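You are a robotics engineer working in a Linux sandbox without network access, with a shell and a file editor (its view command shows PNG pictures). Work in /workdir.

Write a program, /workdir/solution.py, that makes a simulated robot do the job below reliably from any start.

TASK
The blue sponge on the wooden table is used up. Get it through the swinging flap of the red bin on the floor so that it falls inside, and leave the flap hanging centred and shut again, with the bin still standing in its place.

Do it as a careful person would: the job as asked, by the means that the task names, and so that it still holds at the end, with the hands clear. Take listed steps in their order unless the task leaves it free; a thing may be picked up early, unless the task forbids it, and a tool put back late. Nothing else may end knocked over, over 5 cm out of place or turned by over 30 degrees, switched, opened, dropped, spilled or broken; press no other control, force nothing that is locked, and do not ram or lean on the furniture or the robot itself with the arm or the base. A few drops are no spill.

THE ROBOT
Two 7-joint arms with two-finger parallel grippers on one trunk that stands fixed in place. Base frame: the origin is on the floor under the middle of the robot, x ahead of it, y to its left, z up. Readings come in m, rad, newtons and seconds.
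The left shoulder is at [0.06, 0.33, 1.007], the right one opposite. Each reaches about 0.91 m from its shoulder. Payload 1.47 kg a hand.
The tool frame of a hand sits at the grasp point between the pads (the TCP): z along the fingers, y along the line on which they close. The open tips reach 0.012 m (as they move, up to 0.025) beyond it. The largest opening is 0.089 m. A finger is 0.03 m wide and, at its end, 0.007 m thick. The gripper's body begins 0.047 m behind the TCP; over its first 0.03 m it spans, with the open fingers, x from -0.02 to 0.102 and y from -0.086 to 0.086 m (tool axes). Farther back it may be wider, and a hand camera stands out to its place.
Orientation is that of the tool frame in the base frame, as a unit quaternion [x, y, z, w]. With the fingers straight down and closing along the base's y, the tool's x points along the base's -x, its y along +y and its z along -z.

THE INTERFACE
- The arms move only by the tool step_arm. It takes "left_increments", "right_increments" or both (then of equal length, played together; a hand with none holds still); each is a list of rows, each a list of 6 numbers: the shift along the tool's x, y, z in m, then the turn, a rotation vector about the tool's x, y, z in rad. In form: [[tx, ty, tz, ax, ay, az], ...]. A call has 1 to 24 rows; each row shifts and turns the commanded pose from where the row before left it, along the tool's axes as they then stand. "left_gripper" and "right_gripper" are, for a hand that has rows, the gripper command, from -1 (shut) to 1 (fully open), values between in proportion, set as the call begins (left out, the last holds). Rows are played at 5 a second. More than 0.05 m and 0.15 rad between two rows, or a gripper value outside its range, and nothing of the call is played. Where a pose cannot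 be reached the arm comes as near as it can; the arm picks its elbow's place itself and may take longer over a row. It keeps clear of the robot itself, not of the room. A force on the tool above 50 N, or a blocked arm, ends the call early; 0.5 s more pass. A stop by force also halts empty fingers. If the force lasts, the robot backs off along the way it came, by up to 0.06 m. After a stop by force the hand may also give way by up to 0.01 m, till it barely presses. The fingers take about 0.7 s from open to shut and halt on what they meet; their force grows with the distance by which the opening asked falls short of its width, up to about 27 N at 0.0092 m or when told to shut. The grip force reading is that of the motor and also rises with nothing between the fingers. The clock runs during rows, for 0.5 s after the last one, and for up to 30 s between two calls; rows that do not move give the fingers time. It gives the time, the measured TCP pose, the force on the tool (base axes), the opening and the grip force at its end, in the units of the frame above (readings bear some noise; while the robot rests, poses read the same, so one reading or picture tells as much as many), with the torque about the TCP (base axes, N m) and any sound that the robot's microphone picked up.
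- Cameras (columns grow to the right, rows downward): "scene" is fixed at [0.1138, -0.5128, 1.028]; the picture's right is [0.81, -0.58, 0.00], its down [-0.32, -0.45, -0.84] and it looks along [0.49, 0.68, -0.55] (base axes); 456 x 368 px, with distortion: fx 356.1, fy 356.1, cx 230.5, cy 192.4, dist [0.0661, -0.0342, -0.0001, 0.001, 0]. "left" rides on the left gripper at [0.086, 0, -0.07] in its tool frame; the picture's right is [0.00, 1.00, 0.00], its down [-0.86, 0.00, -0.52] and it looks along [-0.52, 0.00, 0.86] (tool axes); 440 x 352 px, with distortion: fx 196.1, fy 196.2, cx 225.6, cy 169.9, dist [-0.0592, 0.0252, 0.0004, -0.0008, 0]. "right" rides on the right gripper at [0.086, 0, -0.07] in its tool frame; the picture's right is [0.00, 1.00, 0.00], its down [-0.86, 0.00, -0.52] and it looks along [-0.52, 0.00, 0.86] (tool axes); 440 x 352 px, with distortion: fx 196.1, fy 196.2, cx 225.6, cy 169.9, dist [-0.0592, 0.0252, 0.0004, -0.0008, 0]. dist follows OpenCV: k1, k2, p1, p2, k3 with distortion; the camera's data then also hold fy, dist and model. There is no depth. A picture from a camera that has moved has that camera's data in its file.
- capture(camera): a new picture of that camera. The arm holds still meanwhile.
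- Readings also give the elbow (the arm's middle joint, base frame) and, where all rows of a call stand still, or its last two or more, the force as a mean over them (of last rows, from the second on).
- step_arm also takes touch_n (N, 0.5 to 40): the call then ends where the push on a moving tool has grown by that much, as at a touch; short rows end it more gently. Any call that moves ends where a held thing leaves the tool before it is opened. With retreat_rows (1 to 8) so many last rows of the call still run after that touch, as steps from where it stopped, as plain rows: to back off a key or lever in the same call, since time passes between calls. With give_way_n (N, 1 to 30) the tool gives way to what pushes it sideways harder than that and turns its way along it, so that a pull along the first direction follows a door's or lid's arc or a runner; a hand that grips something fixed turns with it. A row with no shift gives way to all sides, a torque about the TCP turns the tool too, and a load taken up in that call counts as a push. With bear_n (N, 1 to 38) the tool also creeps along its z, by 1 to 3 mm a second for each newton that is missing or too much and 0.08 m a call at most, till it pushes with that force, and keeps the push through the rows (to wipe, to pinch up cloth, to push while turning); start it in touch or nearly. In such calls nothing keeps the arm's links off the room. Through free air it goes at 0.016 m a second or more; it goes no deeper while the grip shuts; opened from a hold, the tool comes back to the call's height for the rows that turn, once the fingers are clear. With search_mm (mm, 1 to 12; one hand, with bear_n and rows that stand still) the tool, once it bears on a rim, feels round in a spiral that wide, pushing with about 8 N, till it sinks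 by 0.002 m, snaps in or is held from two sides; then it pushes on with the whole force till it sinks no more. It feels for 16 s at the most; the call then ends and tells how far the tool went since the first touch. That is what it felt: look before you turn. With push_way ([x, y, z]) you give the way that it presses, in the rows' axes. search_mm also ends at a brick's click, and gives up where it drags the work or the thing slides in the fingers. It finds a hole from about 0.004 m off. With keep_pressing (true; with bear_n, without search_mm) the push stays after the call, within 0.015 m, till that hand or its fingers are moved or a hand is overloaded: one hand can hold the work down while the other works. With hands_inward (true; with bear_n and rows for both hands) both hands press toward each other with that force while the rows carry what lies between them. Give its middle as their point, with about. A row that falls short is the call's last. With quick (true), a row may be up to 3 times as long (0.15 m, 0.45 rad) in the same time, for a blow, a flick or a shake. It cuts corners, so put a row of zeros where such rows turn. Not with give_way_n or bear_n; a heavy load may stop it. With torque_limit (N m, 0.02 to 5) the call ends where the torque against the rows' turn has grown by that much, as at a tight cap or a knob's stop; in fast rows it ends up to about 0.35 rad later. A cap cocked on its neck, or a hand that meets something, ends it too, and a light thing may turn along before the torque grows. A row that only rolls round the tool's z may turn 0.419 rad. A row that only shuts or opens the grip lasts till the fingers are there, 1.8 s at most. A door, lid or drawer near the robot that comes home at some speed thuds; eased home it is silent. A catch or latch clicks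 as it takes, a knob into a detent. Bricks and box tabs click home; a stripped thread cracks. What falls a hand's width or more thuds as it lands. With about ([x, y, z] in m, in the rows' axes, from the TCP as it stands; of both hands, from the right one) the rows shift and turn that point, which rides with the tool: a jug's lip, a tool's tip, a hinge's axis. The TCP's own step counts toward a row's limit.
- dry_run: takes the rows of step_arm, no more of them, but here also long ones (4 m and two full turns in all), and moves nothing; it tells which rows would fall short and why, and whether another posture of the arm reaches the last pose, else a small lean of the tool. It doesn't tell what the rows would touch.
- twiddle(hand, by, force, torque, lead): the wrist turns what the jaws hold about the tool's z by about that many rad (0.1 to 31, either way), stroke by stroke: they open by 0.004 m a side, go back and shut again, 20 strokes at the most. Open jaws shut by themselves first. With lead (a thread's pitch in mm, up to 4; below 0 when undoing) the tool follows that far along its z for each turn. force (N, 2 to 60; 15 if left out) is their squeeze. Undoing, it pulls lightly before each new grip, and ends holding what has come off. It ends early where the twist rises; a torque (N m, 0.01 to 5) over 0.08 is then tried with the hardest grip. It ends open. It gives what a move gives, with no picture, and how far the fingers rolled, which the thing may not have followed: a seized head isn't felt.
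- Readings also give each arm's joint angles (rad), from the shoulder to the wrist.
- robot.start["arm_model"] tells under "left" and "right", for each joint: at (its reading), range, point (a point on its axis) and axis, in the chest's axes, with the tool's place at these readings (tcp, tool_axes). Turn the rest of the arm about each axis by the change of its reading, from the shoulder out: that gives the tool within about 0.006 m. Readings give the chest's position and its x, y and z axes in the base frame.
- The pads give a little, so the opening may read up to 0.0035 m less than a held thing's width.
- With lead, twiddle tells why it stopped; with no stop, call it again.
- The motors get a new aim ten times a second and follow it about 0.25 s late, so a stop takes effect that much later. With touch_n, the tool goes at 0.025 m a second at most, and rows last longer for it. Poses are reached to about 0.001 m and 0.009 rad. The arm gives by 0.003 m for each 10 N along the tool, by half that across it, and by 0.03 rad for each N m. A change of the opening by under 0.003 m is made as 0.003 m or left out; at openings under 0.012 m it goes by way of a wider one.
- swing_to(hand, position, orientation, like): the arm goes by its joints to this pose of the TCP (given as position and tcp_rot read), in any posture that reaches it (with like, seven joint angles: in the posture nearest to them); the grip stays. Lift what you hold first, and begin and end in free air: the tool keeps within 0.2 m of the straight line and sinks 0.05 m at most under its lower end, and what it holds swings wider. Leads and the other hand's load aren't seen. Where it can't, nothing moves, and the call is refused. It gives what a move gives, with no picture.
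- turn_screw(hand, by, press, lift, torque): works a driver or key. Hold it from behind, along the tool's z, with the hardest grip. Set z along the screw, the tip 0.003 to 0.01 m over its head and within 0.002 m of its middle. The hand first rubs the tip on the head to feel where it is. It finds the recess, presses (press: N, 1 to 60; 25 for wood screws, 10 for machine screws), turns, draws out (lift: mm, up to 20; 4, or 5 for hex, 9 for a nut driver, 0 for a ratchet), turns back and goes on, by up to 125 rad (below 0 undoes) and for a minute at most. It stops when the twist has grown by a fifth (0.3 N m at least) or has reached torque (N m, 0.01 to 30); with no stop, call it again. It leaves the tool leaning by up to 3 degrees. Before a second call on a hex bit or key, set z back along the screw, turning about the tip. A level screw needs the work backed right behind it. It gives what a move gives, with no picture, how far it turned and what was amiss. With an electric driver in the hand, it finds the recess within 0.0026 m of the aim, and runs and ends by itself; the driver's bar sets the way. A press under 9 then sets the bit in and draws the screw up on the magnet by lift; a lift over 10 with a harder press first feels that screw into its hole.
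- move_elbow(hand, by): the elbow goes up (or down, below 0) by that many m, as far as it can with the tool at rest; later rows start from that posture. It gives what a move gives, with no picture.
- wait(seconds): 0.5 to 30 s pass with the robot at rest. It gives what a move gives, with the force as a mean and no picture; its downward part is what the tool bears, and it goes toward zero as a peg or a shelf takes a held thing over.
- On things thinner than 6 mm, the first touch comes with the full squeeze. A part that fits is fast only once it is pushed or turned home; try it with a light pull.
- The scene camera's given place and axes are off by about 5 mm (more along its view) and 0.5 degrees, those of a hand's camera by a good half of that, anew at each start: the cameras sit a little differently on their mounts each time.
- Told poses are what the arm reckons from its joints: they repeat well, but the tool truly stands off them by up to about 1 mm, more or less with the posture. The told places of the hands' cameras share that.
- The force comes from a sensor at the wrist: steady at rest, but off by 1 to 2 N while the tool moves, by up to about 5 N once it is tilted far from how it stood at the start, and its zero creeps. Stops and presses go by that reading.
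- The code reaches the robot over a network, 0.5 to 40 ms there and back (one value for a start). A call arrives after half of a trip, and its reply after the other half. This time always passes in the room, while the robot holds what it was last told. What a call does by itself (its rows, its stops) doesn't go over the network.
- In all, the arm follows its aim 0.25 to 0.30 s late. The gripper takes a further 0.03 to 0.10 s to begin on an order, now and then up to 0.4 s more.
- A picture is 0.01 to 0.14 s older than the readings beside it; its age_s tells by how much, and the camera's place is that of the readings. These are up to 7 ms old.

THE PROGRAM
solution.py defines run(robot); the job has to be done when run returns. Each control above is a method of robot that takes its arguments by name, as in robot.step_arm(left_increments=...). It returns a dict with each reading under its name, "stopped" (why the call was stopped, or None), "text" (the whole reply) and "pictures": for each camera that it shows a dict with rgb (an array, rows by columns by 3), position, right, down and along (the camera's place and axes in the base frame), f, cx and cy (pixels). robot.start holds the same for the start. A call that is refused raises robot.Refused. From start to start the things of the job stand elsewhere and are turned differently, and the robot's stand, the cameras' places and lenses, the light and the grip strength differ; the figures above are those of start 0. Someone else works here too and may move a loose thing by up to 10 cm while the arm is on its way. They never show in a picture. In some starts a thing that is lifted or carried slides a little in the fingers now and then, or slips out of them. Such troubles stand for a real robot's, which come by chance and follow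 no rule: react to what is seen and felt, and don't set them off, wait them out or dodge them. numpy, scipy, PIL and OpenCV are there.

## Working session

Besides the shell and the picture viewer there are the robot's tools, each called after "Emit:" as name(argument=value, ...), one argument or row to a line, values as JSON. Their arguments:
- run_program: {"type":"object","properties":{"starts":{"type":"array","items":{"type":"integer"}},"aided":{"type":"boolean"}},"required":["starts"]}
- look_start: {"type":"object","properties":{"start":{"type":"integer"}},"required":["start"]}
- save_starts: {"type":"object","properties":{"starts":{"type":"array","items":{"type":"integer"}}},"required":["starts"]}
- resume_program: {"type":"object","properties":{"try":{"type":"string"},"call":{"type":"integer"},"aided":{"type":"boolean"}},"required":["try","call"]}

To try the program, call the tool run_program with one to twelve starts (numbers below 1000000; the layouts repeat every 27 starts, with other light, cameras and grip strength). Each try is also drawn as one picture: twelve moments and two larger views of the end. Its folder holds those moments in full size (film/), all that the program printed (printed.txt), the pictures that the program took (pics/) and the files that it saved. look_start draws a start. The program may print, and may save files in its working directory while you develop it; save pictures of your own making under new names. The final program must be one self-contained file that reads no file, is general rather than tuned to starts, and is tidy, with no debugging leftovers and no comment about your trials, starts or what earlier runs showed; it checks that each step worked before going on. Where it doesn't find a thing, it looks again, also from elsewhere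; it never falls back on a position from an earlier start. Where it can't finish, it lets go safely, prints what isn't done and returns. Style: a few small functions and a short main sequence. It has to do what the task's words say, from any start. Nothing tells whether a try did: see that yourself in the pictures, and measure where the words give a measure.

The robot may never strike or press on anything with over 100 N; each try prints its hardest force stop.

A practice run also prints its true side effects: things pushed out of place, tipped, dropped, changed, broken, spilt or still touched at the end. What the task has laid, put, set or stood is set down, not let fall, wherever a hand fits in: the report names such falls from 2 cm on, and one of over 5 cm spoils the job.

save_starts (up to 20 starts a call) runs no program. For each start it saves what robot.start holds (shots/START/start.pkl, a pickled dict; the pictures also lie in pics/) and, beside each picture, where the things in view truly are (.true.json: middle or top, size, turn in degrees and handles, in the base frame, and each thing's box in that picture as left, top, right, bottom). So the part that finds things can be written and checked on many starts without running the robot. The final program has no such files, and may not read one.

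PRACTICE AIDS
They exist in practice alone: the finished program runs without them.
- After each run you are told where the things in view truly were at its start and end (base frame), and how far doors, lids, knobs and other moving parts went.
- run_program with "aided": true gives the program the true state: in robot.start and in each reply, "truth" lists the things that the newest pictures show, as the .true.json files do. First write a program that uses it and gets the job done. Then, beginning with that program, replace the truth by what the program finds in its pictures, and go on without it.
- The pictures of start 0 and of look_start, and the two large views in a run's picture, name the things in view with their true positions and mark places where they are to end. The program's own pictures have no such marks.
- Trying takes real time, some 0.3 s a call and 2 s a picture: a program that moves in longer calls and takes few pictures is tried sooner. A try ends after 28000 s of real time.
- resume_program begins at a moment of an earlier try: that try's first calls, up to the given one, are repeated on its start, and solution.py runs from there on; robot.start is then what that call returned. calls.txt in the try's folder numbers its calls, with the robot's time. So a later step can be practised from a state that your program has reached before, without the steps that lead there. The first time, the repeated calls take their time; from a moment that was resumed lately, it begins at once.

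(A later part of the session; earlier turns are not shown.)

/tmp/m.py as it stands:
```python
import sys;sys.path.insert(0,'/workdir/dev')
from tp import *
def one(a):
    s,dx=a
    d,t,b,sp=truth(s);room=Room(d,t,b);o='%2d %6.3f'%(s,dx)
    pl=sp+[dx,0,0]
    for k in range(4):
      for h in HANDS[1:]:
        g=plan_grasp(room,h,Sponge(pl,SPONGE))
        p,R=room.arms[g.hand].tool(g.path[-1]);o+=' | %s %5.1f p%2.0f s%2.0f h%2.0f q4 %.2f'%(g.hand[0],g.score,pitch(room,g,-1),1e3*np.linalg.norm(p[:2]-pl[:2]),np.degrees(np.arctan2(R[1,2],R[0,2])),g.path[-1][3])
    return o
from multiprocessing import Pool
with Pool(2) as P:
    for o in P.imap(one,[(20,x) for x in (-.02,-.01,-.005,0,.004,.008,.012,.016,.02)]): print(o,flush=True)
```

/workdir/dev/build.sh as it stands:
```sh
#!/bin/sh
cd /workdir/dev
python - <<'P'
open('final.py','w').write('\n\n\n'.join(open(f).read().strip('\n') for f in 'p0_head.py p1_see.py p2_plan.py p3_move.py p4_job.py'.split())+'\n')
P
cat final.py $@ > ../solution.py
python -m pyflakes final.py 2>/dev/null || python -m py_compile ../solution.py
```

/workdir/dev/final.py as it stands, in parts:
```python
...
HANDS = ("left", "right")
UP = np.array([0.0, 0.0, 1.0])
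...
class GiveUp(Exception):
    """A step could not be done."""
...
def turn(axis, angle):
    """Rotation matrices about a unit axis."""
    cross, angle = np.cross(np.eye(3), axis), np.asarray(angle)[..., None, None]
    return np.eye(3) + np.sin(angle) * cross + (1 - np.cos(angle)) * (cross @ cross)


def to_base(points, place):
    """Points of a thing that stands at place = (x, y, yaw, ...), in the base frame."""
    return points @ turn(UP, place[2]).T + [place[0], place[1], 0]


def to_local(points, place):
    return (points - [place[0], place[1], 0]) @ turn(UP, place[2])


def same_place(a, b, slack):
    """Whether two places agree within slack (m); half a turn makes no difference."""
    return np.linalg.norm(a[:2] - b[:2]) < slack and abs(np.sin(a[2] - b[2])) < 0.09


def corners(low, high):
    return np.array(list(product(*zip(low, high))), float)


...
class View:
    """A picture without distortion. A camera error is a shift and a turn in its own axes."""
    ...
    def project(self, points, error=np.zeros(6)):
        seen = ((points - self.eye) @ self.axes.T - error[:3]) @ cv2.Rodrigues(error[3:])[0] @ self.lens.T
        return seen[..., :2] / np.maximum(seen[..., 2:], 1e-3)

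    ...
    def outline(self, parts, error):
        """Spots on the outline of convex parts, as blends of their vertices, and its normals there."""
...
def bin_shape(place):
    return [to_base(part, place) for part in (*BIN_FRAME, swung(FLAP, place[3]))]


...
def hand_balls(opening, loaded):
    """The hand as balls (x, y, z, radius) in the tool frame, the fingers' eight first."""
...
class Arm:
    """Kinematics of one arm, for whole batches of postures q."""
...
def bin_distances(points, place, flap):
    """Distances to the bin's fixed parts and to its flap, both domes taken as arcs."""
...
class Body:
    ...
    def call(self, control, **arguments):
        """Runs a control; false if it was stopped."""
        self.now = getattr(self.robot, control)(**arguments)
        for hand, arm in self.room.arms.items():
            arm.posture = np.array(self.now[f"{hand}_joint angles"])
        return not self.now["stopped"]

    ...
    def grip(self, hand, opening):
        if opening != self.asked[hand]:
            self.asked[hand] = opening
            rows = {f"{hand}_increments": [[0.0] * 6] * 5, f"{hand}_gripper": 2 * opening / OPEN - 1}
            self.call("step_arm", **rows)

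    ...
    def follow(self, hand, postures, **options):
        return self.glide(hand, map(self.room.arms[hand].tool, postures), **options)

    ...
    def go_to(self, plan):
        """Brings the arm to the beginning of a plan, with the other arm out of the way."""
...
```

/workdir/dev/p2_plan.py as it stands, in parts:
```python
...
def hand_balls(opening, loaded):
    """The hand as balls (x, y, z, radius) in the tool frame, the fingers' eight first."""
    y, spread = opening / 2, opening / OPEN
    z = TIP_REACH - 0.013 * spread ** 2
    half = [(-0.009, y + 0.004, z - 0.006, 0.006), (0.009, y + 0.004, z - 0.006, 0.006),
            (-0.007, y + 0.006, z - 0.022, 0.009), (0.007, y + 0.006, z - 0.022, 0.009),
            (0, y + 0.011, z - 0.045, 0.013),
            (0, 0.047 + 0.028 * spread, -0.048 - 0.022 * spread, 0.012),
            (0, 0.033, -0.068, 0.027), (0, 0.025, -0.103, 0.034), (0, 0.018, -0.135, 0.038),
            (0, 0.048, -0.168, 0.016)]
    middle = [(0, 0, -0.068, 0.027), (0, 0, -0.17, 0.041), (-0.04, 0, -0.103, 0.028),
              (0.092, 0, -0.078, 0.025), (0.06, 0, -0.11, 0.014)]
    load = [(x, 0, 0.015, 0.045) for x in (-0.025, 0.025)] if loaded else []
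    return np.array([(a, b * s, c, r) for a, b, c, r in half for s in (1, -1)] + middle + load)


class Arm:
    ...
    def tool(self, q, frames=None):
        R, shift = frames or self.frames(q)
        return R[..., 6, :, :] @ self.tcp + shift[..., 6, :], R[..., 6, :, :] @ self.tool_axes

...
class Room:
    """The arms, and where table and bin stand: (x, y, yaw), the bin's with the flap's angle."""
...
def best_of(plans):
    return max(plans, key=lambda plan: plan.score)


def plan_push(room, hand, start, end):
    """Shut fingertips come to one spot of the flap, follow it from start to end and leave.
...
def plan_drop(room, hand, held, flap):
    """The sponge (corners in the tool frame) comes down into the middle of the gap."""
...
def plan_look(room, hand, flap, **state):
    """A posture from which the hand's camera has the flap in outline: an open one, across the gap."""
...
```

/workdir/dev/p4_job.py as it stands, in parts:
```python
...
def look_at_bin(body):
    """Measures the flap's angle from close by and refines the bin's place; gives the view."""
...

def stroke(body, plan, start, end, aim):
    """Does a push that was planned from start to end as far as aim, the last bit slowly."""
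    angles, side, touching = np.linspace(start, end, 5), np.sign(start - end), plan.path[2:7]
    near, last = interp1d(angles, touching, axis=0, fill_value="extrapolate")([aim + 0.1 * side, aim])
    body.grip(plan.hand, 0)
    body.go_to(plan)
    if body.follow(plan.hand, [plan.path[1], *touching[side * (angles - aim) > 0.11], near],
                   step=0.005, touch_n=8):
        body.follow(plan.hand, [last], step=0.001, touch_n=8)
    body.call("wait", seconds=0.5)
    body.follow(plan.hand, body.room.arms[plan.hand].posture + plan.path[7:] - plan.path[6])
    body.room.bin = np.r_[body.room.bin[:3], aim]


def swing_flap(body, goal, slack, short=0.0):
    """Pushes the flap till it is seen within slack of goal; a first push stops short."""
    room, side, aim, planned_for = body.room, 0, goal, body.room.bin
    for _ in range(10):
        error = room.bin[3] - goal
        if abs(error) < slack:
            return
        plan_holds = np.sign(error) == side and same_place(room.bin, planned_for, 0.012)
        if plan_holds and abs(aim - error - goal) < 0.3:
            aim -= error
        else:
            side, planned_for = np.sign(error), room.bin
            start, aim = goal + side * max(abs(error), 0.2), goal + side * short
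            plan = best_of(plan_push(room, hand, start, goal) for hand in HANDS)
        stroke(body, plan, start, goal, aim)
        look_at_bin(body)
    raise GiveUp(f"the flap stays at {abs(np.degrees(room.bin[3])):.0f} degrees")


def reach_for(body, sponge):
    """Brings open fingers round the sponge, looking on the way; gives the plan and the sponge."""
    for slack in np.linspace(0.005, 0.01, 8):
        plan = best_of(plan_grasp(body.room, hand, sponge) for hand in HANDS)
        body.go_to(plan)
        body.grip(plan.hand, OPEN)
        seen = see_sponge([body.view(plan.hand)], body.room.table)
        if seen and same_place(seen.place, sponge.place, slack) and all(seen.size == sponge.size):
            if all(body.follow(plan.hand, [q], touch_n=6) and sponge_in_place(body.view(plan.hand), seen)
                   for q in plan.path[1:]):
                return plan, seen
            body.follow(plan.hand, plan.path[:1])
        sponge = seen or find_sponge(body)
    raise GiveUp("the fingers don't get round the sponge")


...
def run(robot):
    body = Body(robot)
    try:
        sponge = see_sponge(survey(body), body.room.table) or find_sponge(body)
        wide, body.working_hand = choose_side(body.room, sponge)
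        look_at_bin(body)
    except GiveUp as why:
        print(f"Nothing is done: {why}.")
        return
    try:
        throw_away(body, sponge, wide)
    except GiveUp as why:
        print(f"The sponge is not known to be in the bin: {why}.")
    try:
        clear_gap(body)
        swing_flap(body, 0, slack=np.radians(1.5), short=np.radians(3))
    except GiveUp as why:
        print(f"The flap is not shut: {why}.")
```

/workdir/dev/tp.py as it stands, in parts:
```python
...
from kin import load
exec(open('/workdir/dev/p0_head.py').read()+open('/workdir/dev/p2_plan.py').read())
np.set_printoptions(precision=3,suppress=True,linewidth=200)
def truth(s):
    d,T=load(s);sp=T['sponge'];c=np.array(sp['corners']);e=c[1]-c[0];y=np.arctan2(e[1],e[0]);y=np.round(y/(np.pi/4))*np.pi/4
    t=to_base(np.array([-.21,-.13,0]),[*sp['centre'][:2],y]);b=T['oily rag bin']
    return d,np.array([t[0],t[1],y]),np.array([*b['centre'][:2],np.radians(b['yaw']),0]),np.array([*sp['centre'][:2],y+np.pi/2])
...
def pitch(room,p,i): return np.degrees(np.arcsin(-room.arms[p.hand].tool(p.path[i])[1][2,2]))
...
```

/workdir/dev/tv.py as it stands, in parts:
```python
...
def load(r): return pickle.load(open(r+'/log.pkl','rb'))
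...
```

View /workdir/dev/v.png

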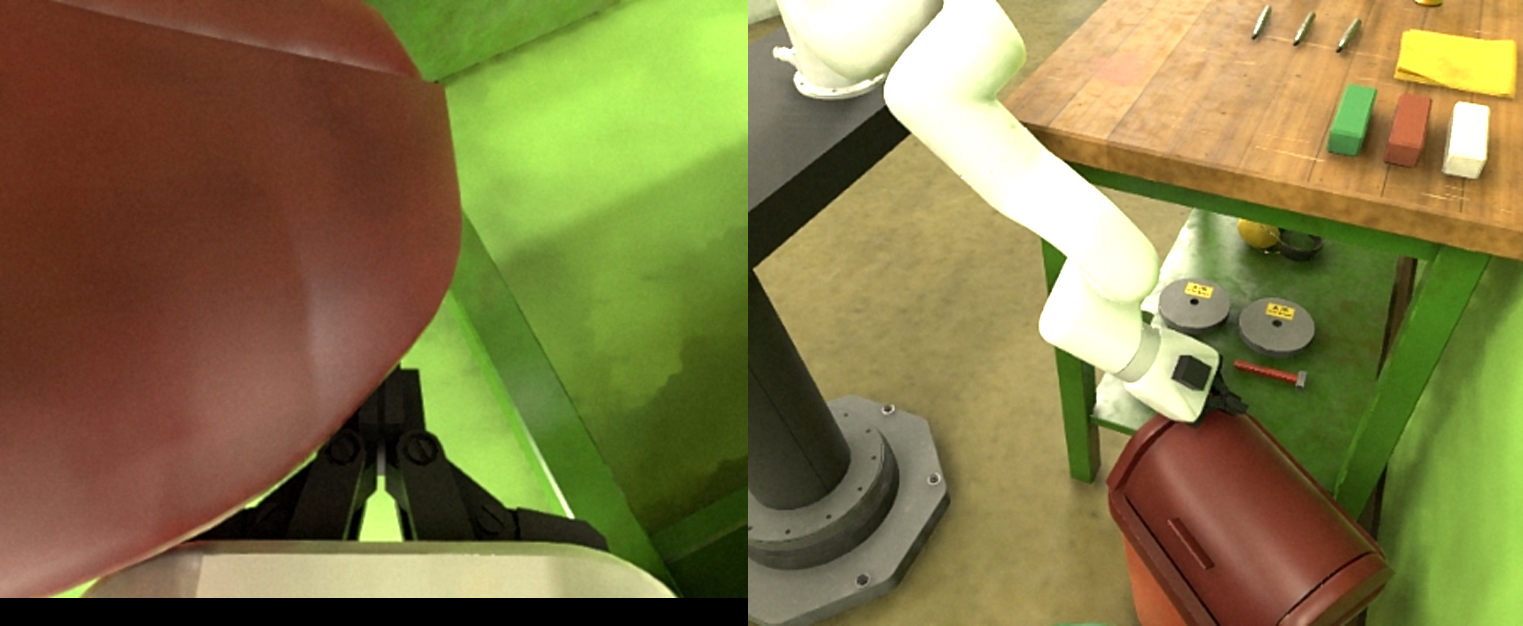

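View /workdir/runs/024_start2717/film.png

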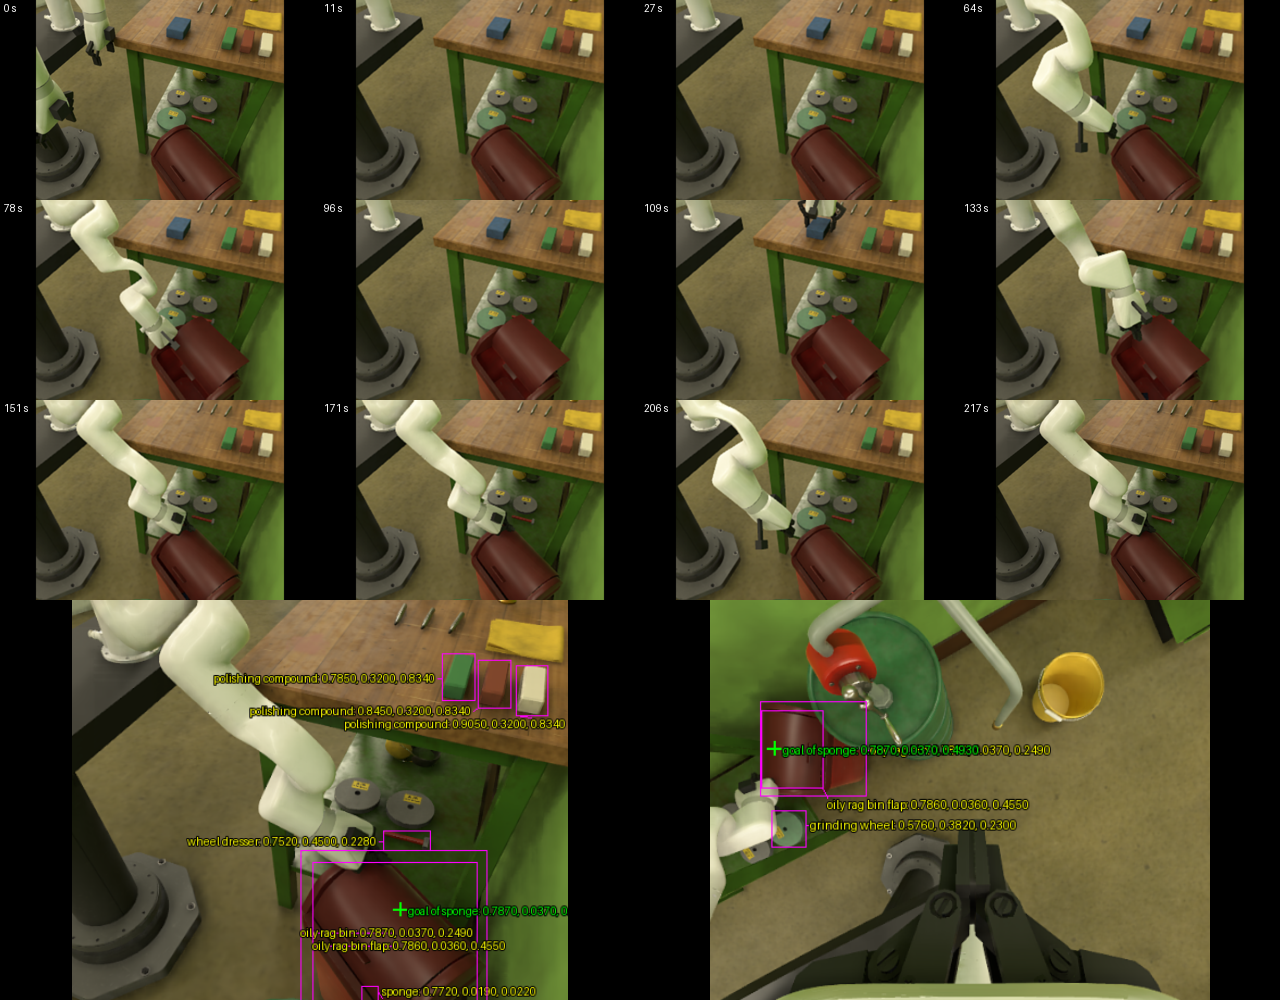

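```bash
cd /workdir/dev; ./build.sh p9_debug.py; ls ../runs/024_start2717/pics | tail -5; cat > /tmp/q.py <<'E'
import sys;sys.path.insert(0,'/workdir/dev')
from tv import *
import json
from kin import load as kl
d,_=kl(17);arm=Arm(d,'left')
fs=sorted(glob.glob('/workdir/runs/024_start2717/pics/*_scene.png'))[-1];fl=sorted(glob.glob('/workdir/runs/024_start2717/pics/*_left.png'))[-1]
def view(f,alt):
    j=f[:-4]+'.json'
    if not os.path.exists(j): j=alt
    p=json.load(open(j));print(p);p['rgb']=cv2.imread(f)[...,::-1].copy();return p
b=np.array([.787,.037,np.radians(144.5),0]);Rz=turn(UP,b[2])
p=to_base(np.array([0.1095,-0.0507,0.5023]),b);R=Rz@np.array([[0.7538,0.1115,-0.6475],[0.4869,-0.7566,0.4365],[-0.4412,-0.6443,-0.6247]]).T
L=load('/workdir/runs/023_start2717');pic=dict(L[4][2]);pic['rgb']=cv2.imread(fs)[...,::-1].copy();v=View(pic)
z=7;im=cv2.resize(v.rgb.astype(np.uint8),None,fx=z,fy=z,interpolation=cv2.INTER_CUBIC)
H=hand_balls(0,False)
for x in H:
    c=p+R@x[:3];q=v.project(c);r=x[3]*356/((c-v.eye)@v.axes[2])
    cv2.circle(im,tuple(((q+.5)*z).astype(int).tolist()),int(r*z),(0,255,255),1)
for q in v.outline(bin_shape(b),np.zeros(6))[1]: cv2.circle(im,tuple(((q+.5)*z).astype(int).tolist()),1,(255,255,0),-1)
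cv2.imwrite('/workdir/dev/v.png',im[170*z:290*z,190*z:320*z,::-1])
for x in [(0.02,-0.038,-0.062,0.017),(0.018,-0.036,-0.064,0.018),(0.018,-0.034,-0.062,0.017)]+[tuple(h) for h in H]:
    c=p+R@np.array(x[:3]);print(np.array(x)*1e3,1e3*(np.array(bin_distances(c,b,np.radians(-2.8)))-x[3]))
E
python /tmp/q.py
```

```text
145_left.json
145_left.png
146_scene.json
146_scene.png
[ 20. -38. -62.  17.] [1.2 9. ]
[ 18. -36. -64.  18.] [ 3.4 11.3]
[ 18. -34. -62.  17.] [ 3.7 11.4]
[-9.  4. 19.  6.] [38.4 18.5]
[-9. -4. 19.  6.] [39.8 12.7]
[ 9.  4. 19.  6.] [21.6  7.2]
[ 9. -4. 19.  6.] [24.2  1.3]
[-7.  6.  3.  9.] [29.9 20.5]
[-7. -6.  3.  9.] [30.6 12.5]
[7. 6. 3. 9.] [16.1 11.5]
[ 7. -6.  3.  9.] [17.5  3.4]
[  0.  11. -20.  13.] [21.  24.1]
[  0. -11. -20.  13.] [16.3 11. ]
[  0.  47. -48.  12.] [54.2 63.4]
[  0. -47. -48.  12.] [21.3 13.3]
[  0.  33. -68.  27.] [39.9 50.3]
[  0. -33. -68.  27.] [11.5 17. ]
[   0.   25. -103.   34.] [49.1 62.8]
[   0.  -25. -103.   34.] [30.  39.1]
[   0.   18. -135.   38.] [64.6 80.2]
[   0.  -18. -135.   38.] [51.8 64.6]
[   0.   48. -168.   16.] [126.8 145.1]
[   0.  -48. -168.   16.] [ 95.1 108. ]
[  0.   0. -68.  27.] [22.9 30.4]
[   0.    0. -170.   41.] [82.6 99.1]
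[ -40.    0. -103.   28.] [70.5 77. ]
[ 92.   0. -78.  25.] [30.3 58.4]
[  60.    0. -110.   14.] [46.  73.2]
```

View /workdir/dev/v.png

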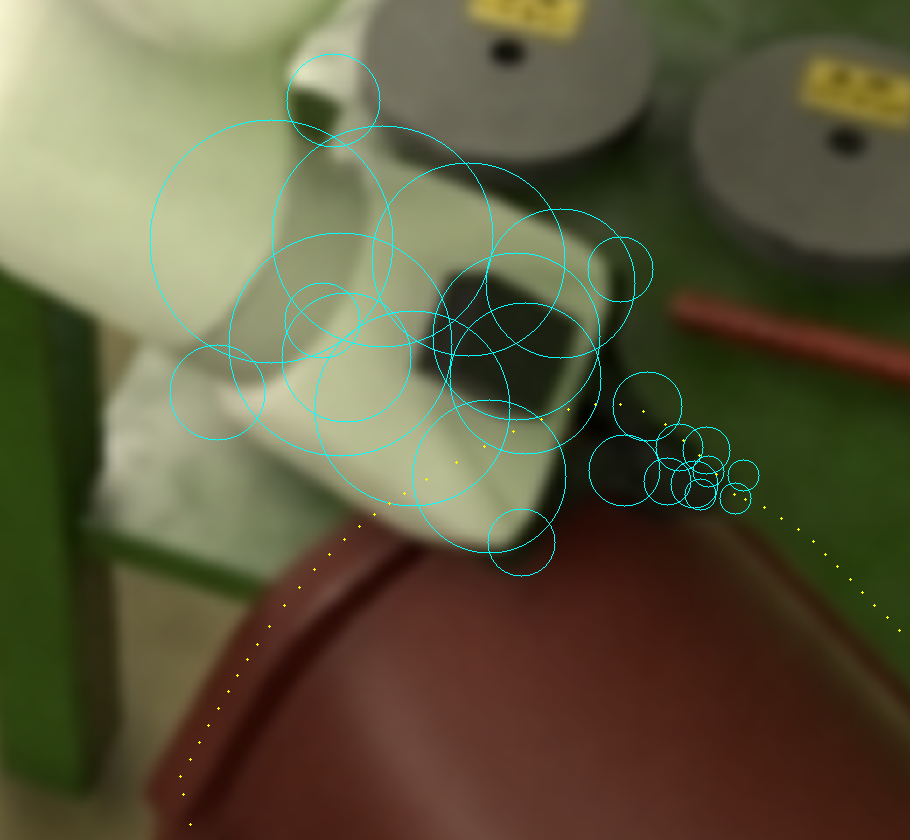

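```bash
cd /workdir/dev; python - <<'E'
s=open('p2_plan.py').read()
s=s.replace("""            (0, 0.048, -0.168, 0.016)]
    middle = [(0, 0, -0.068, 0.027), (0, 0, -0.17, 0.041),""","""            (0.02, 0.038, -0.062, 0.018), (0.02, 0.012, -0.062, 0.018), (0, 0.048, -0.168, 0.016)]
    middle = [(0, 0, -0.068, 0.027), (0, 0, -0.17, 0.041),""")
open('p2_plan.py','w').write(s)
s=open('p4_job.py').read()
a=s.index("def stroke(");b=s.index("def reach_for(")
s=s[:a]+'''def stroke(body, plan, start, end, aim):
    """Does a push that was planned from start to end as far as aim; false if it meets something hard."""
    angles, side, touching = np.linspace(start, end, 5), np.sign(start - end), plan.path[2:7]
    near, last = interp1d(angles, touching, axis=0, fill_value="extrapolate")([aim + 0.1 * side, aim])
    way = [plan.path[1], *touching[side * (angles - aim) > 0.11], near]
    body.grip(plan.hand, 0)
    body.go_to(plan)
    free = (body.follow(plan.hand, way, step=0.005, touch_n=8)
            and body.follow(plan.hand, [last], step=0.001, touch_n=8))
    body.call("wait", seconds=0.5)
    body.follow(plan.hand, body.room.arms[plan.hand].posture + plan.path[7:] - plan.path[6])
    return free


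def swing_flap(body, goal, slack, leeway=0.0):
    """Pushes the flap till it is seen within slack of goal.

    A push is planned past goal by leeway, stops short by as much, and is then repeated deeper.
    """
    room, side, free, aim, planned_for = body.room, 0, False, goal, body.room.bin
    for _ in range(10):
        error = room.bin[3] - goal
        if abs(error) < slack:
            return
        plan_holds = free and np.sign(error) == side and same_place(room.bin, planned_for, 0.012)
        if plan_holds and abs(aim - error - goal) < 0.3:
            aim -= error
        else:
            side, planned_for = np.sign(error), room.bin
            start, end = goal + side * max(abs(error), 0.2), goal - side * leeway
            aim = goal + side * min(leeway, abs(error) / 3)
            plan = best_of(plan_push(room, hand, start, end) for hand in HANDS)
        free = stroke(body, plan, start, end, aim)
        room.bin = np.r_[room.bin[:3], goal]
        look_at_bin(body)
    raise GiveUp(f"the flap stays at {abs(np.degrees(room.bin[3])):.0f} degrees")


'''+s[b:]
s=s.replace("short=np.radians(3)","leeway=np.radians(3)")
open('p4_job.py','w').write(s)
E
cat > /tmp/n3.py <<'E'
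import sys;sys.path.insert(0,'/workdir/dev')
from tp import *
held=corners([-.0485,-.031,-.008],[.0485,.031,.027])
def one(s):
    d,t,b,sp=truth(s);room=Room(d,t,b);o=[]
    h='right' if s==20 else 'left'
    for a in (1,-1):
        A=a*np.radians(58)
        g=plan_drop(room,h,held,A)
        op=best_of(plan_push(room,k,0,A) for k in HANDS);sh=best_of(plan_push(room,k,A,-a*np.radians(3)) for k in HANDS);lk=plan_look(room,op.hand,A)
        p,R=room.arms[h].tool(g.path[-1]);L=to_local(held@R.T+p,b);Rl=turn(UP,-b[2])@R
        tot=op.score+sh.score+lk.score+g.score
        o.append((tot,'%2d %2d sum %5.1f open %5.1f shut %5.1f look %5.1f drop %6.1f pitch %2.0f z %.3f w %.3f close z %.2f'%(s,a,tot,op.score,sh.score,lk.score,g.score,pitch(room,g,-1),L.min(0)[2],np.ptp(L,axis=0)[1],Rl[2,1])))
    return max(o)[1]+'   other %.1f'%min(o)[0]
from multiprocessing import Pool
with Pool(2) as P:
    for o in P.imap(one,eval(sys.argv[1])): print(o,flush=True)
E
python /tmp/n3.py "range(27)"; python /tmp/m.py | cut -c1-80
```

```text
 0 -1 sum -15.1 open  -3.6 shut  -3.4 look  -3.5 drop   -4.6 pitch 64 z 0.473 w 0.063 close z 0.01   other -17.3
 1  1 sum -19.6 open  -5.1 shut  -6.3 look  -3.5 drop   -4.8 pitch 19 z 0.427 w 0.065 close z -0.07   other -133.0
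 2  1 sum -17.1 open  -4.3 shut  -4.7 look  -3.4 drop   -4.6 pitch 61 z 0.473 w 0.063 close z 0.02   other -22.4
 3  1 sum -15.1 open  -3.6 shut  -3.4 look  -3.5 drop   -4.5 pitch 58 z 0.471 w 0.063 close z -0.00   other -15.9
 4 -1 sum -15.2 open  -3.6 shut  -3.4 look  -3.6 drop   -4.6 pitch 74 z 0.478 w 0.063 close z -0.00   other -16.0
 5 -1 sum -15.4 open  -3.4 shut  -3.4 look  -3.8 drop   -4.7 pitch 79 z 0.481 w 0.063 close z -0.01   other -15.5
 6  1 sum -15.7 open  -3.7 shut  -3.6 look  -3.5 drop   -4.9 pitch 78 z 0.491 w 0.064 close z -0.05   other -19.0
 7  1 sum -15.4 open  -3.8 shut  -3.4 look  -3.6 drop   -4.6 pitch 56 z 0.466 w 0.062 close z -0.00   other -16.6
 8  1 sum -16.6 open  -4.2 shut  -3.4 look  -4.3 drop   -4.6 pitch 49 z 0.476 w 0.063 close z -0.00   other -16.7
 9  1 sum -16.6 open  -4.2 shut  -3.8 look  -3.7 drop   -4.9 pitch 66 z 0.470 w 0.066 close z -0.12   other -20.1
10  1 sum -15.2 open  -3.7 shut  -3.4 look  -3.5 drop   -4.6 pitch 70 z 0.476 w 0.063 close z 0.01   other -15.9
11  1 sum -15.3 open  -3.6 shut  -3.4 look  -3.6 drop   -4.6 pitch 69 z 0.475 w 0.063 close z 0.00   other -16.2
12  1 sum -15.1 open  -3.5 shut  -3.4 look  -3.5 drop   -4.6 pitch 72 z 0.475 w 0.063 close z 0.02   other -15.9
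13  1 sum -15.1 open  -3.6 shut  -3.4 look  -3.5 drop   -4.6 pitch 76 z 0.479 w 0.063 close z 0.00   other -17.9
14 -1 sum -15.1 open  -3.5 shut  -3.4 look  -3.5 drop   -4.7 pitch 79 z 0.479 w 0.063 close z -0.02   other -17.8
15  1 sum -15.2 open  -3.5 shut  -3.4 look  -3.7 drop   -4.6 pitch 69 z 0.475 w 0.062 close z -0.01   other -15.4
16  1 sum -15.1 open  -3.5 shut  -3.4 look  -3.5 drop   -4.6 pitch 71 z 0.476 w 0.063 close z 0.01   other -16.7
17  1 sum -18.5 open  -5.0 shut  -4.8 look  -3.5 drop   -5.2 pitch 55 z 0.490 w 0.064 close z 0.03   other -23.4
18 -1 sum -15.4 open  -3.8 shut  -3.4 look  -3.6 drop   -4.5 pitch 54 z 0.469 w 0.063 close z -0.00   other -16.1
19  1 sum -16.9 open  -4.4 shut  -3.5 look  -4.3 drop   -4.6 pitch 54 z 0.479 w 0.063 close z 0.00   other -18.4
20  1 sum -15.0 open  -3.4 shut  -3.4 look  -3.5 drop   -4.6 pitch 74 z 0.477 w 0.063 close z -0.01   other -15.1
21  1 sum -15.1 open  -3.6 shut  -3.4 look  -3.5 drop   -4.6 pitch 72 z 0.478 w 0.062 close z -0.00   other -16.7
22  1 sum -15.1 open  -3.6 shut  -3.4 look  -3.4 drop   -4.6 pitch 68 z 0.476 w 0.063 close z 0.00   other -15.7
23 -1 sum -15.0 open  -3.5 shut  -3.4 look  -3.4 drop   -4.6 pitch 73 z 0.478 w 0.062 close z 0.00   other -15.3
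24  1 sum -16.2 open  -4.0 shut  -3.4 look  -4.1 drop   -4.6 pitch 61 z 0.472 w 0.064 close z -0.00   other -16.2
25 -1 sum -16.2 open  -4.4 shut  -3.5 look  -3.6 drop   -4.7 pitch 47 z 0.475 w 0.063 close z -0.00   other -18.0
26  1 sum -18.8 open  -4.7 shut  -5.5 look  -3.4 drop   -5.0 pitch 30 z 0.420 w 0.067 close z -0.60   other -81.3
20 -0.020 | r -11.5 p28 s37 h32 q4 0.68 | r -11.5 p28 s37 h32 q4 0.68 | r -11.5 
20 -0.010 | r -12.7 p28 s48 h32 q4 0.68 | r -12.7 p27 s48 h32 q4 0.68 | r -12.7 
20 -0.005 | r -13.7 p26 s49 h29 q4 0.59 | r -13.7 p28 s49 h26 q4 0.59 | r -13.7 
20  0.000 | r -16.7 p28 s53 h26 q4 0.57 | r -16.7 p27 s53 h27 q4 0.57 | r -16.7 
20  0.004 | r -19.3 p27 s57 h26 q4 0.57 | r -19.3 p27 s57 h26 q4 0.57 | r -19.3 
20  0.008 | r -21.9 p27 s61 h25 q4 0.57 | r -21.9 p27 s61 h26 q4 0.57 | r -21.9 
20  0.012 | r -24.5 p27 s65 h26 q4 0.57 | r -24.5 p27 s65 h26 q4 0.57 | r -24.5 
20  0.016 | r -27.1 p27 s69 h26 q4 0.57 | r -27.1 p27 s69 h26 q4 0.57 | r -27.1 
20  0.020 | r -29.7 p27 s74 h26 q4 0.56 | r -29.7 p27 s74 h26 q4 0.56 | r -29.7 
```

```bash
cd /workdir/dev; ./build.sh p9_debug.py; python -c "print([(n,n%27) for n in (2717,5417,8117,10817,8126,10826,10801,13501,2702,2725,10820,2719)])"
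```

```text
[(2717, 17), (5417, 17), (8117, 17), (10817, 17), (8126, 26), (10826, 26), (10801, 1), (13501, 1), (2702, 2), (2725, 25), (10820, 20), (2719, 19)]
```

Emit:
run_program(
  starts=[2717,5417,8117,10817,8126,10826,10801,13501,2702,2725,10820,2719],
)

```text
start 2717: the program ran to its end; ended at 216 s after 114 calls; force stops 0; side effects: none; picture: runs/025_start2717/film.png
truly, at the start (base frame, m): sponge middle [0.6, 0.32, 0.838]; oily rag bin middle [0.787, 0.037, 0.249], turned -35.0 degrees; drum pump crank middle [0.629, -0.4, 0.789], turned to 0.0 degrees (shut 0.0, open 360.0)
truly, at the end (base frame, m): oily rag bin middle [0.787, 0.037, 0.249], turned -35.0 degrees; oily rag bin flap middle [0.786, 0.035, 0.456], turned to 1.1 degrees (shut 0.0, open -62.0); drum pump crank middle [0.629, -0.4, 0.789], turned to 0.0 degrees (shut 0.0, open 360.0); polishing compound middle [0.785, 0.32, 0.834], turned -90.0 degrees
truly, parts that move: drum pump crank turns from 0 (shut) to 360 (open) degrees: 0 at the start, 0 to 0 on the way, 0 at the end; oily rag bin flap turns from 0 (shut) to -62 (open) degrees: 0 at the start, 0 to 55.8 on the way, 1.1 at the end
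[4] table (386 194 -0.4) 0.72
[4] bin (783 36 144.8 0.9) 0.70
[4] sponge (597 318 89.5) 0.035 [0.88 0.28 0.32]
[5] bin (790 43 144.6 0.0) 0.89
[5]   push left -4.9 aim -58.0
[6] bin (786 40 144.6 -54.9) 0.85
[7] sponge (602 325 89.6) 0.035 [0.8  0.39 0.62]
[8] sponge (602 325 89.6) 0.035 [0.82 0.42 0.63]
[10]   picked left -4.3 opening 0.0307
[12] bin (791 42 144.5 -55.7) 0.83
[12]   push left -4.8 aim -3.0
[13] bin (788 42 144.5 -6.0) 0.88
[13]   push left -4.8 aim 3.0
[14] bin (786 42 144.7 -1.8) 0.88
[14]   push left -4.8 aim 4.7
[15] bin (789 43 144.6 -1.4) 0.88
clock 216.2

start 5417: the program ran to its end; ended at 192 s after 99 calls; force stops 0; side effects: none; picture: runs/025_start5417/film.png
truly, at the start (base frame, m): sponge middle [0.6, 0.32, 0.838]; oily rag bin middle [0.787, 0.037, 0.249], turned -35.0 degrees; drum pump crank middle [0.629, -0.4, 0.789], turned to 0.0 degrees (shut 0.0, open 360.0)
truly, at the end (base frame, m): oily rag bin middle [0.787, 0.037, 0.249], turned -35.0 degrees; oily rag bin flap middle [0.786, 0.035, 0.456], turned to 1.4 degrees (shut 0.0, open -62.0); drum pump crank middle [0.629, -0.4, 0.789], turned to 0.0 degrees (shut 0.0, open 360.0); polishing compound middle [0.785, 0.32, 0.834], turned -90.0 degrees
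truly, parts that move: drum pump crank turns from 0 (shut) to 360 (open) degrees: 0 at the start, 0 to 0 on the way, 0 at the end; oily rag bin flap turns from 0 (shut) to -62 (open) degrees: 0 at the start, 0 to 57.8 on the way, 1.4 at the end
[4] table (387 196 -0.1) 0.66
[4] bin (787 37 144.9 1.1) 0.67
[4] sponge (600 319 90.3) 0.035 [0.91 0.34 0.26]
[5] bin (789 42 144.8 0.4) 0.85
[5]   push left -5.0 aim -58.0
[6] bin (789 43 144.9 -57.1) 0.83
[7] sponge (602 317 89.9) 0.035 [0.81 0.39 0.62]
[9]   picked left -4.3 opening 0.0297
[11] bin (789 42 144.9 -57.2) 0.83
[11]   push left -4.9 aim -3.0
[12] bin (790 42 144.5 -4.9) 0.87
[12]   push left -4.9 aim 1.9
[13] bin (790 41 144.8 -0.7) 0.83
clock 192.1

start 8117: the program ran to its end; ended at 196 s after 102 calls; force stops 0; side effects: none; picture: runs/025_start8117/film.png
truly, at the start (base frame, m): sponge middle [0.6, 0.32, 0.838]; oily rag bin middle [0.787, 0.037, 0.249], turned -35.0 degrees; drum pump crank middle [0.629, -0.4, 0.789], turned to 0.0 degrees (shut 0.0, open 360.0)
truly, at the end (base frame, m): oily rag bin middle [0.787, 0.037, 0.249], turned -35.0 degrees; oily rag bin flap middle [0.785, 0.035, 0.456], turned to -0.7 degrees (shut 0.0, open -62.0); drum pump crank middle [0.629, -0.4, 0.789], turned to 0.0 degrees (shut 0.0, open 360.0)
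truly, parts that move: drum pump crank turns from 0 (shut) to 360 (open) degrees: 0 at the start, 0 to 0 on the way, 0 at the end; oily rag bin flap turns from 0 (shut) to -62 (open) degrees: 0 at the start, -0.7 to 56.9 on the way, -0.7 at the end
[4] table (384 195 0.2) 0.74
[4] bin (788 37 145.0 1.0) 0.69
[4] sponge (600 321 90.3) 0.035 [0.93 0.28 0.27]
[5] bin (790 36 144.8 -0.5) 0.87
[5]   push left -5.0 aim -58.0
[6] bin (790 34 144.7 -56.9) 0.86
[7] sponge (597 323 89.9) 0.035 [0.81 0.44 0.63]
[9]   picked left -4.3 opening 0.0297
[11] bin (791 32 144.9 -56.9) 0.84
[11]   push left -4.9 aim -3.0
[12] bin (790 34 144.9 -4.5) 0.87
[12]   push left -4.9 aim 1.5
[13] bin (790 35 144.9 0.8) 0.86
clock 195.6

start 10817: the program ran to its end; ended at 207 s after 110 calls; force stops 0; side effects: none; picture: runs/025_start10817/film.png
truly, at the start (base frame, m): sponge middle [0.6, 0.32, 0.838]; oily rag bin middle [0.787, 0.037, 0.249], turned -35.0 degrees; drum pump crank middle [0.629, -0.4, 0.789], turned to 0.0 degrees (shut 0.0, open 360.0)
truly, at the end (base frame, m): oily rag bin middle [0.787, 0.037, 0.249], turned -35.0 degrees; oily rag bin flap middle [0.786, 0.035, 0.456], turned to 0.2 degrees (shut 0.0, open -62.0); drum pump crank middle [0.629, -0.4, 0.789], turned to 0.0 degrees (shut 0.0, open 360.0); polishing compound middle [0.785, 0.32, 0.834], turned -90.0 degrees
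truly, parts that move: drum pump crank turns from 0 (shut) to 360 (open) degrees: 0 at the start, 0 to 0 on the way, 0 at the end; oily rag bin flap turns from 0 (shut) to -62 (open) degrees: 0 at the start, 0 to 59.6 on the way, 0.2 at the end
[4] table (382 196 -0.4) 0.69
[4] bin (784 34 144.5 1.2) 0.65
[4] sponge (600 319 89.6) 0.035 [0.93 0.27 0.3 ]
[5] bin (782 34 144.5 -0.0) 0.86
[5]   push left -4.8 aim -58.0
[6] bin (784 32 144.7 -51.8) 0.85
[6]   push left -4.8 aim -64.2
[7] bin (784 32 144.7 -59.9) 0.85
[8] sponge (602 325 89.7) 0.035 [0.84 0.43 0.65]
[9] sponge (602 325 89.7) 0.035 [0.84 0.36 0.64]
[11]   picked left -4.3 opening 0.0296
[13] bin (786 31 144.8 -59.8) 0.88
[13]   push left -4.8 aim -3.0
[14] bin (787 31 144.9 -3.4) 0.86
[14]   push left -4.8 aim 0.4
[15] bin (783 32 144.9 0.1) 0.83
clock 207.4

start 8126: the program ran to its end; ended at 189 s after 101 calls; force stops 0; side effects: none; picture: runs/025_start8126/film.png
truly, at the start (base frame, m): sponge middle [0.6, 0.32, 0.838]; oily rag bin middle [0.754, 0.055, 0.249], turned -61.0 degrees; drum pump crank middle [0.629, -0.4, 0.789], turned to 0.0 degrees (shut 0.0, open 360.0); oily rag bin flap middle [0.752, 0.054, 0.456], turned to 0.0 degrees (shut 0.0, open -62.0)
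truly, at the end (base frame, m): oily rag bin middle [0.754, 0.055, 0.249], turned -61.0 degrees; oily rag bin flap middle [0.752, 0.053, 0.456], turned to -1.0 degrees (shut 0.0, open -62.0); polishing compound middle [0.785, 0.32, 0.834], turned -90.0 degrees; drum pump crank middle [0.629, -0.4, 0.789], turned to 0.0 degrees (shut 0.0, open 360.0); polishing compound middle [0.845, 0.32, 0.834], turned -90.0 degrees
truly, parts that move: drum pump crank turns from 0 (shut) to 360 (open) degrees: 0 at the start, 0 to 0 on the way, 0 at the end; oily rag bin flap turns from 0 (shut) to -62 (open) degrees: 0 at the start, -1 to 54.6 on the way, -1 at the end
[4] table (385 196 -0.5) 0.68
[4] bin (754 53 118.3 2.0) 0.67
[4] sponge (602 320 89.7) 0.035 [0.94 0.38 0.26]
[5] bin (750 56 118.5 0.8) 0.83
[5]   push left -4.7 aim -58.0
[6] bin (750 55 118.2 -54.5) 0.84
[7] sponge (598 318 89.7) 0.035 [0.79 0.42 0.63]
[9]   picked left -4.3 opening 0.0313
[11] bin (751 54 118.1 -54.8) 0.89
[11]   push left -5.5 aim -3.0
[12] bin (751 55 118.3 -4.6) 0.85
[12]   push left -5.5 aim 1.6
[13] bin (751 55 118.1 1.0) 0.85
clock 188.8

start 10826: the program ran to its end; ended at 189 s after 97 calls; force stops 0; side effects: none; picture: runs/025_start10826/film.png
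truly, at the start (base frame, m): sponge middle [0.6, 0.32, 0.838]; oily rag bin middle [0.754, 0.055, 0.249], turned -61.0 degrees; drum pump crank middle [0.629, -0.4, 0.789], turned to 0.0 degrees (shut 0.0, open 360.0); oily rag bin flap middle [0.752, 0.054, 0.456], turned to 0.0 degrees (shut 0.0, open -62.0)
truly, at the end (base frame, m): oily rag bin middle [0.754, 0.055, 0.249], turned -61.0 degrees; oily rag bin flap middle [0.752, 0.054, 0.456], turned to 0.4 degrees (shut 0.0, open -62.0); polishing compound middle [0.785, 0.32, 0.834], turned -90.0 degrees; polishing compound middle [0.845, 0.32, 0.834], turned -90.0 degrees; drum pump crank middle [0.629, -0.4, 0.789], turned to 0.0 degrees (shut 0.0, open 360.0)
truly, parts that move: drum pump crank turns from 0 (shut) to 360 (open) degrees: 0 at the start, 0 to 0 on the way, 0 at the end; oily rag bin flap turns from 0 (shut) to -62 (open) degrees: 0 at the start, 0 to 56.6 on the way, 0.4 at the end
[4] table (385 194 0.0) 0.66
[4] bin (754 53 118.4 -0.3) 0.67
[4] sponge (600 321 90.2) 0.035 [0.95 0.41 0.34]
[5] bin (756 53 118.7 -0.1) 0.86
[5]   push left -4.6 aim -58.0
[6] bin (756 53 118.6 -56.6) 0.85
[7] sponge (602 318 90.1) 0.035 [0.84 0.42 0.64]
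[9]   picked left -4.3 opening 0.0297
[11] bin (757 54 118.5 -56.9) 0.89
[11]   push left -5.6 aim -3.0
[12] bin (755 57 118.6 -5.8) 0.86
[12]   push left -5.6 aim 2.8
[13] bin (756 54 118.5 -0.4) 0.88
clock 188.5

start 10801: the program ran to its end; ended at 292 s after 161 calls; force stops 0; side effects: none; picture: runs/025_start10801/film.png
truly, at the start (base frame, m): sponge middle [0.65, 0.32, 0.838]; oily rag bin middle [0.743, 0.068, 0.249], turned -93.0 degrees; drum pump crank middle [0.679, -0.4, 0.789], turned to 0.0 degrees (shut 0.0, open 360.0); oily rag bin flap middle [0.741, 0.068, 0.456], turned to 0.0 degrees (shut 0.0, open -62.0)
truly, at the end (base frame, m): sponge middle [0.779, 0.071, 0.037]; oily rag bin middle [0.743, 0.068, 0.249], turned -93.0 degrees; oily rag bin flap middle [0.741, 0.068, 0.456], turned to 0.3 degrees (shut 0.0, open -62.0); polishing compound middle [0.835, 0.32, 0.834], turned -90.0 degrees; polishing compound middle [0.895, 0.32, 0.834], turned -90.0 degrees
truly, parts that move: drum pump crank turns from 0 (shut) to 360 (open) degrees: 0 at the start, 0 to 0 on the way, 0 at the end; oily rag bin flap turns from 0 (shut) to -62 (open) degrees: 0 at the start, -2.2 to 55.5 on the way, 0.3 at the end
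[4] table (432 169 -0.2) 0.51
[4] bin (742 66 86.7 -0.1) 0.66
[4] sponge (652 320 89.3) 0.035 [0.86 0.27 0.3 ]
[5] bin (746 64 86.8 1.0) 0.87
[5]   push right -5.0 aim -58.0
[6] bin (747 64 87.1 -54.9) 0.83
[7] sponge (652 321 89.9) 0.035 [0.81 0.4  0.63]
[9]   picked left -4.3 opening 0.0291
[11] bin (743 65 87.0 -55.0) 0.85
[11]   push right -6.3 aim -3.0
[12] bin (749 65 87.0 -2.2) 0.87
[12]   push right -6.3 aim -0.8
[13] bin (745 64 87.0 -2.1) 0.87
[13]   push right -6.3 aim 1.3
[14] bin (745 71 87.0 -2.1) 0.86
[14]   push right -6.3 aim 3.5
[15] bin (746 64 87.0 -1.7) 0.88
[15]   push right -6.3 aim 5.2
[16] bin (747 65 86.9 3.3) 0.88
[16]   push right -3.6 aim 1.1
[17] bin (747 64 87.0 0.7) 0.86
clock 292.2

start 13501: the program ran to its end; ended at 199 s after 103 calls; force stops 0; side effects: none; picture: runs/025_start13501/film.png
truly, at the start (base frame, m): sponge middle [0.65, 0.32, 0.838]; oily rag bin middle [0.743, 0.068, 0.249], turned -93.0 degrees; drum pump crank middle [0.679, -0.4, 0.789], turned to 0.0 degrees (shut 0.0, open 360.0); oily rag bin flap middle [0.741, 0.068, 0.456], turned to 0.0 degrees (shut 0.0, open -62.0)
truly, at the end (base frame, m): oily rag bin middle [0.743, 0.068, 0.249], turned -93.0 degrees; oily rag bin flap middle [0.742, 0.068, 0.455], turned to 1.6 degrees (shut 0.0, open -62.0); polishing compound middle [0.835, 0.32, 0.834], turned -90.0 degrees; abrasive pad middle [0.52, 0.7, 0.831]; polishing compound middle [0.895, 0.32, 0.834], turned -90.0 degrees
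truly, parts that move: drum pump crank turns from 0 (shut) to 360 (open) degrees: 0 at the start, 0 to 0 on the way, 0 at the end; oily rag bin flap turns from 0 (shut) to -62 (open) degrees: 0 at the start, 0 to 55.8 on the way, 1.6 at the end
[4] table (432 202 0.2) 0.58
[4] bin (744 69 86.8 -1.2) 0.68
[4] sponge (651 322 90.4) 0.035 [0.93 0.39 0.3 ]
[5] bin (741 70 86.7 0.3) 0.86
[5]   push right -5.1 aim -58.0
[6] bin (740 70 86.7 -55.1) 0.83
[7] sponge (652 321 90.2) 0.035 [0.83 0.43 0.65]
[9]   picked left -4.3 opening 0.0291
[11] bin (745 67 87.4 -55.3) 0.85
[11]   push right -6.4 aim -3.0
[12] bin (741 70 86.5 -4.7) 0.86
[12]   push right -6.4 aim 1.7
[13] bin (741 71 86.7 -1.2) 0.86
clock 198.8

start 2702: the program ran to its end; ended at 187 s after 98 calls; force stops 0; side effects: none; picture: runs/025_start2702/film.png
truly, at the start (base frame, m): sponge middle [0.6, 0.32, 0.838]; oily rag bin middle [0.729, -0.013, 0.249], turned -63.0 degrees; drum pump crank middle [0.629, -0.4, 0.789], turned to 0.0 degrees (shut 0.0, open 360.0); oily rag bin flap middle [0.727, -0.014, 0.456], turned to 0.0 degrees (shut 0.0, open -62.0)
truly, at the end (base frame, m): oily rag bin middle [0.729, -0.013, 0.249], turned -63.0 degrees; oily rag bin flap middle [0.727, -0.014, 0.456], turned to -0.2 degrees (shut 0.0, open -62.0); drum pump crank middle [0.629, -0.4, 0.789], turned to 0.0 degrees (shut 0.0, open 360.0)
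truly, parts that move: drum pump crank turns from 0 (shut) to 360 (open) degrees: 0 at the start, 0 to 0 on the way, 0 at the end; oily rag bin flap turns from 0 (shut) to -62 (open) degrees: 0 at the start, -0.2 to 52.7 on the way, -0.2 at the end
[4] table (384 197 -0.4) 0.72
[4] bin (726 -17 117.0 -5.3) 0.68
[4] sponge (600 318 89.5) 0.035 [0.94 0.35 0.31]
[5] bin (729 -14 117.0 -0.3) 0.87
[5]   push left -4.4 aim -58.0
[6] bin (729 -14 116.9 -52.5) 0.90
[7] sponge (601 319 89.5) 0.035 [0.82 0.43 0.62]
[9]   picked left -4.3 opening 0.0312
[11] bin (729 -14 116.7 -52.6) 0.88
[11]   push left -4.8 aim -3.0
[12] bin (727 -14 116.8 -3.9) 0.85
[12]   push left -4.8 aim 0.9
[13] bin (729 -14 116.9 0.2) 0.88
clock 187.4

start 2725: the program ran to its end; ended at 200 s after 103 calls; force stops 0; side effects: none; picture: runs/025_start2725/film.png
truly, at the start (base frame, m): sponge middle [0.764, 0.509, 0.838]; oily rag bin middle [0.762, 0.001, 0.249], turned 7.0 degrees; oily rag bin flap middle [0.762, -0.001, 0.456], turned to 0.0 degrees (shut 0.0, open -62.0)
truly, at the end (base frame, m): oily rag bin middle [0.762, 0.001, 0.249], turned 7.0 degrees; oily rag bin flap middle [0.762, -0.001, 0.456], turned to 0.5 degrees (shut 0.0, open -62.0); abrasive pad middle [0.403, 0.686, 0.831]
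truly, parts that move: oily rag bin flap turns from 0 (shut) to -62 (open) degrees: 0 at the start, -62 to 0.5 on the way, 0.5 at the end
[4] table (699 271 44.8) 0.65
[4] bin (762 -3 6.5 -0.6) 0.87
[4] sponge (764 507 134.9) 0.035 [0.89 0.62 0.37]
[5] bin (761 -5 6.3 0.2) 0.79
[5]   push left -4.4 aim -58.0
[6] bin (759 -1 6.1 -61.8) 0.87
[7] sponge (763 511 134.8) 0.035 [0.91 0.48 0.64]
[9]   picked left -4.8 opening 0.0284
[11] bin (765 -5 6.5 -61.9) 0.82
[11]   push right -3.5 aim -3.0
[12] bin (757 5 6.6 -6.4) 0.85
[12]   push right -3.5 aim 3.4
[13] bin (759 6 6.8 0.2) 0.83
clock 200.1

start 10820: the program ran to its end; ended at 228 s after 124 calls; force stops 0; side effects: none; picture: runs/025_start10820/film.png
truly, at the start (base frame, m): sponge middle [0.933, 0.014, 0.838]; oily rag bin middle [0.467, 0.006, 0.249], turned -153.0 degrees; drum pump crank middle [0.445, -0.516, 0.789], turned to 0.0 degrees (shut 0.0, open 360.0); oily rag bin flap middle [0.466, 0.008, 0.456], turned to 0.0 degrees (shut 0.0, open -62.0)
truly, at the end (base frame, m): oily rag bin middle [0.467, 0.006, 0.249], turned -153.0 degrees; oily rag bin flap middle [0.466, 0.009, 0.456], turned to -0.9 degrees (shut 0.0, open -62.0); drum pump crank middle [0.445, -0.516, 0.789], turned to 0.0 degrees (shut 0.0, open 360.0)
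truly, parts that move: drum pump crank turns from 0 (shut) to 360 (open) degrees: 0 at the start, 0 to 0 on the way, 0 at the end; oily rag bin flap turns from 0 (shut) to -62 (open) degrees: 0 at the start, -59 to 0 on the way, -0.9 at the end
[4] table (702 77 -45.2) 0.55
[4] bin (469 6 27.1 -4.2) 0.74
[4] sponge (934 13 44.8) 0.035 [0.93 0.46 0.23]
[5] bin (463 16 27.7 -0.8) 0.88
[5]   push right -3.5 aim 58.0
[6] bin (466 17 27.5 59.1) 0.83
[7] sponge (935 18 45.1) 0.035 [0.82 0.36 0.55]
[8] sponge (935 18 45.0) 0.035 [0.82 0.24 0.51]
[11] sponge (838 63 60.8) 0.035 [0.91 0.46 0.65]
[12] sponge (840 64 60.9) 0.035 [0.86 0.39 0.61]
[14]   picked right -7.3 opening 0.0315
[15] bin_in_place True 0.42
[16] bin (465 16 27.3 58.9) 0.83
[16]   push left -3.4 aim 3.0
[17] bin (467 5 27.6 6.4) 0.82
[17]   push left -3.4 aim -3.4
[18] bin (469 6 27.7 0.6) 0.84
clock 227.8

start 2719: the program ran to its end; ended at 242 s after 123 calls; force stops 0; side effects: none; picture: runs/025_start2719/film.png
truly, at the start (base frame, m): sponge middle [0.6, 0.32, 0.838]; oily rag bin middle [0.735, 0.043, 0.249], turned -154.0 degrees; drum pump crank middle [0.629, -0.4, 0.789], turned to 0.0 degrees (shut 0.0, open 360.0)
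truly, at the end (base frame, m): oily rag bin middle [0.735, 0.043, 0.249], turned -154.0 degrees; oily rag bin flap middle [0.734, 0.045, 0.456], turned to -1.2 degrees (shut 0.0, open -62.0); polishing compound middle [0.785, 0.32, 0.834], turned -90.0 degrees; polishing compound middle [0.845, 0.32, 0.834], turned -90.0 degrees
truly, parts that move: drum pump crank turns from 0 (shut) to 360 (open) degrees: 0 at the start, 0 to 0 on the way, 0 at the end; oily rag bin flap turns from 0 (shut) to -62 (open) degrees: 0 at the start, -1.9 to 56.3 on the way, -1.2 at the end
[4] table (383 201 0.2) 0.69
[4] bin (735 45 26.1 -0.8) 0.65
[4] sponge (599 321 89.7) 0.035 [0.94 0.37 0.2 ]
[5] bin (733 40 25.8 -0.5) 0.83
[5]   push left -4.5 aim -58.0
[6] bin (734 41 25.7 -56.2) 0.79
[7] sponge (599 321 89.8) 0.035 [0.81 0.42 0.63]
[9]   picked left -4.3 opening 0.0296
[11] bin (733 41 26.0 -56.2) 0.78
[11]   push right -3.5 aim -3.0
[12] bin (737 38 25.4 -5.9) 0.76
[12]   push right -3.5 aim 2.9
[13] bin (737 38 25.4 1.8) 0.70
[13]   push left -3.4 aim 0.6
[14] bin (734 41 25.7 0.8) 0.87
clock 242.3
```

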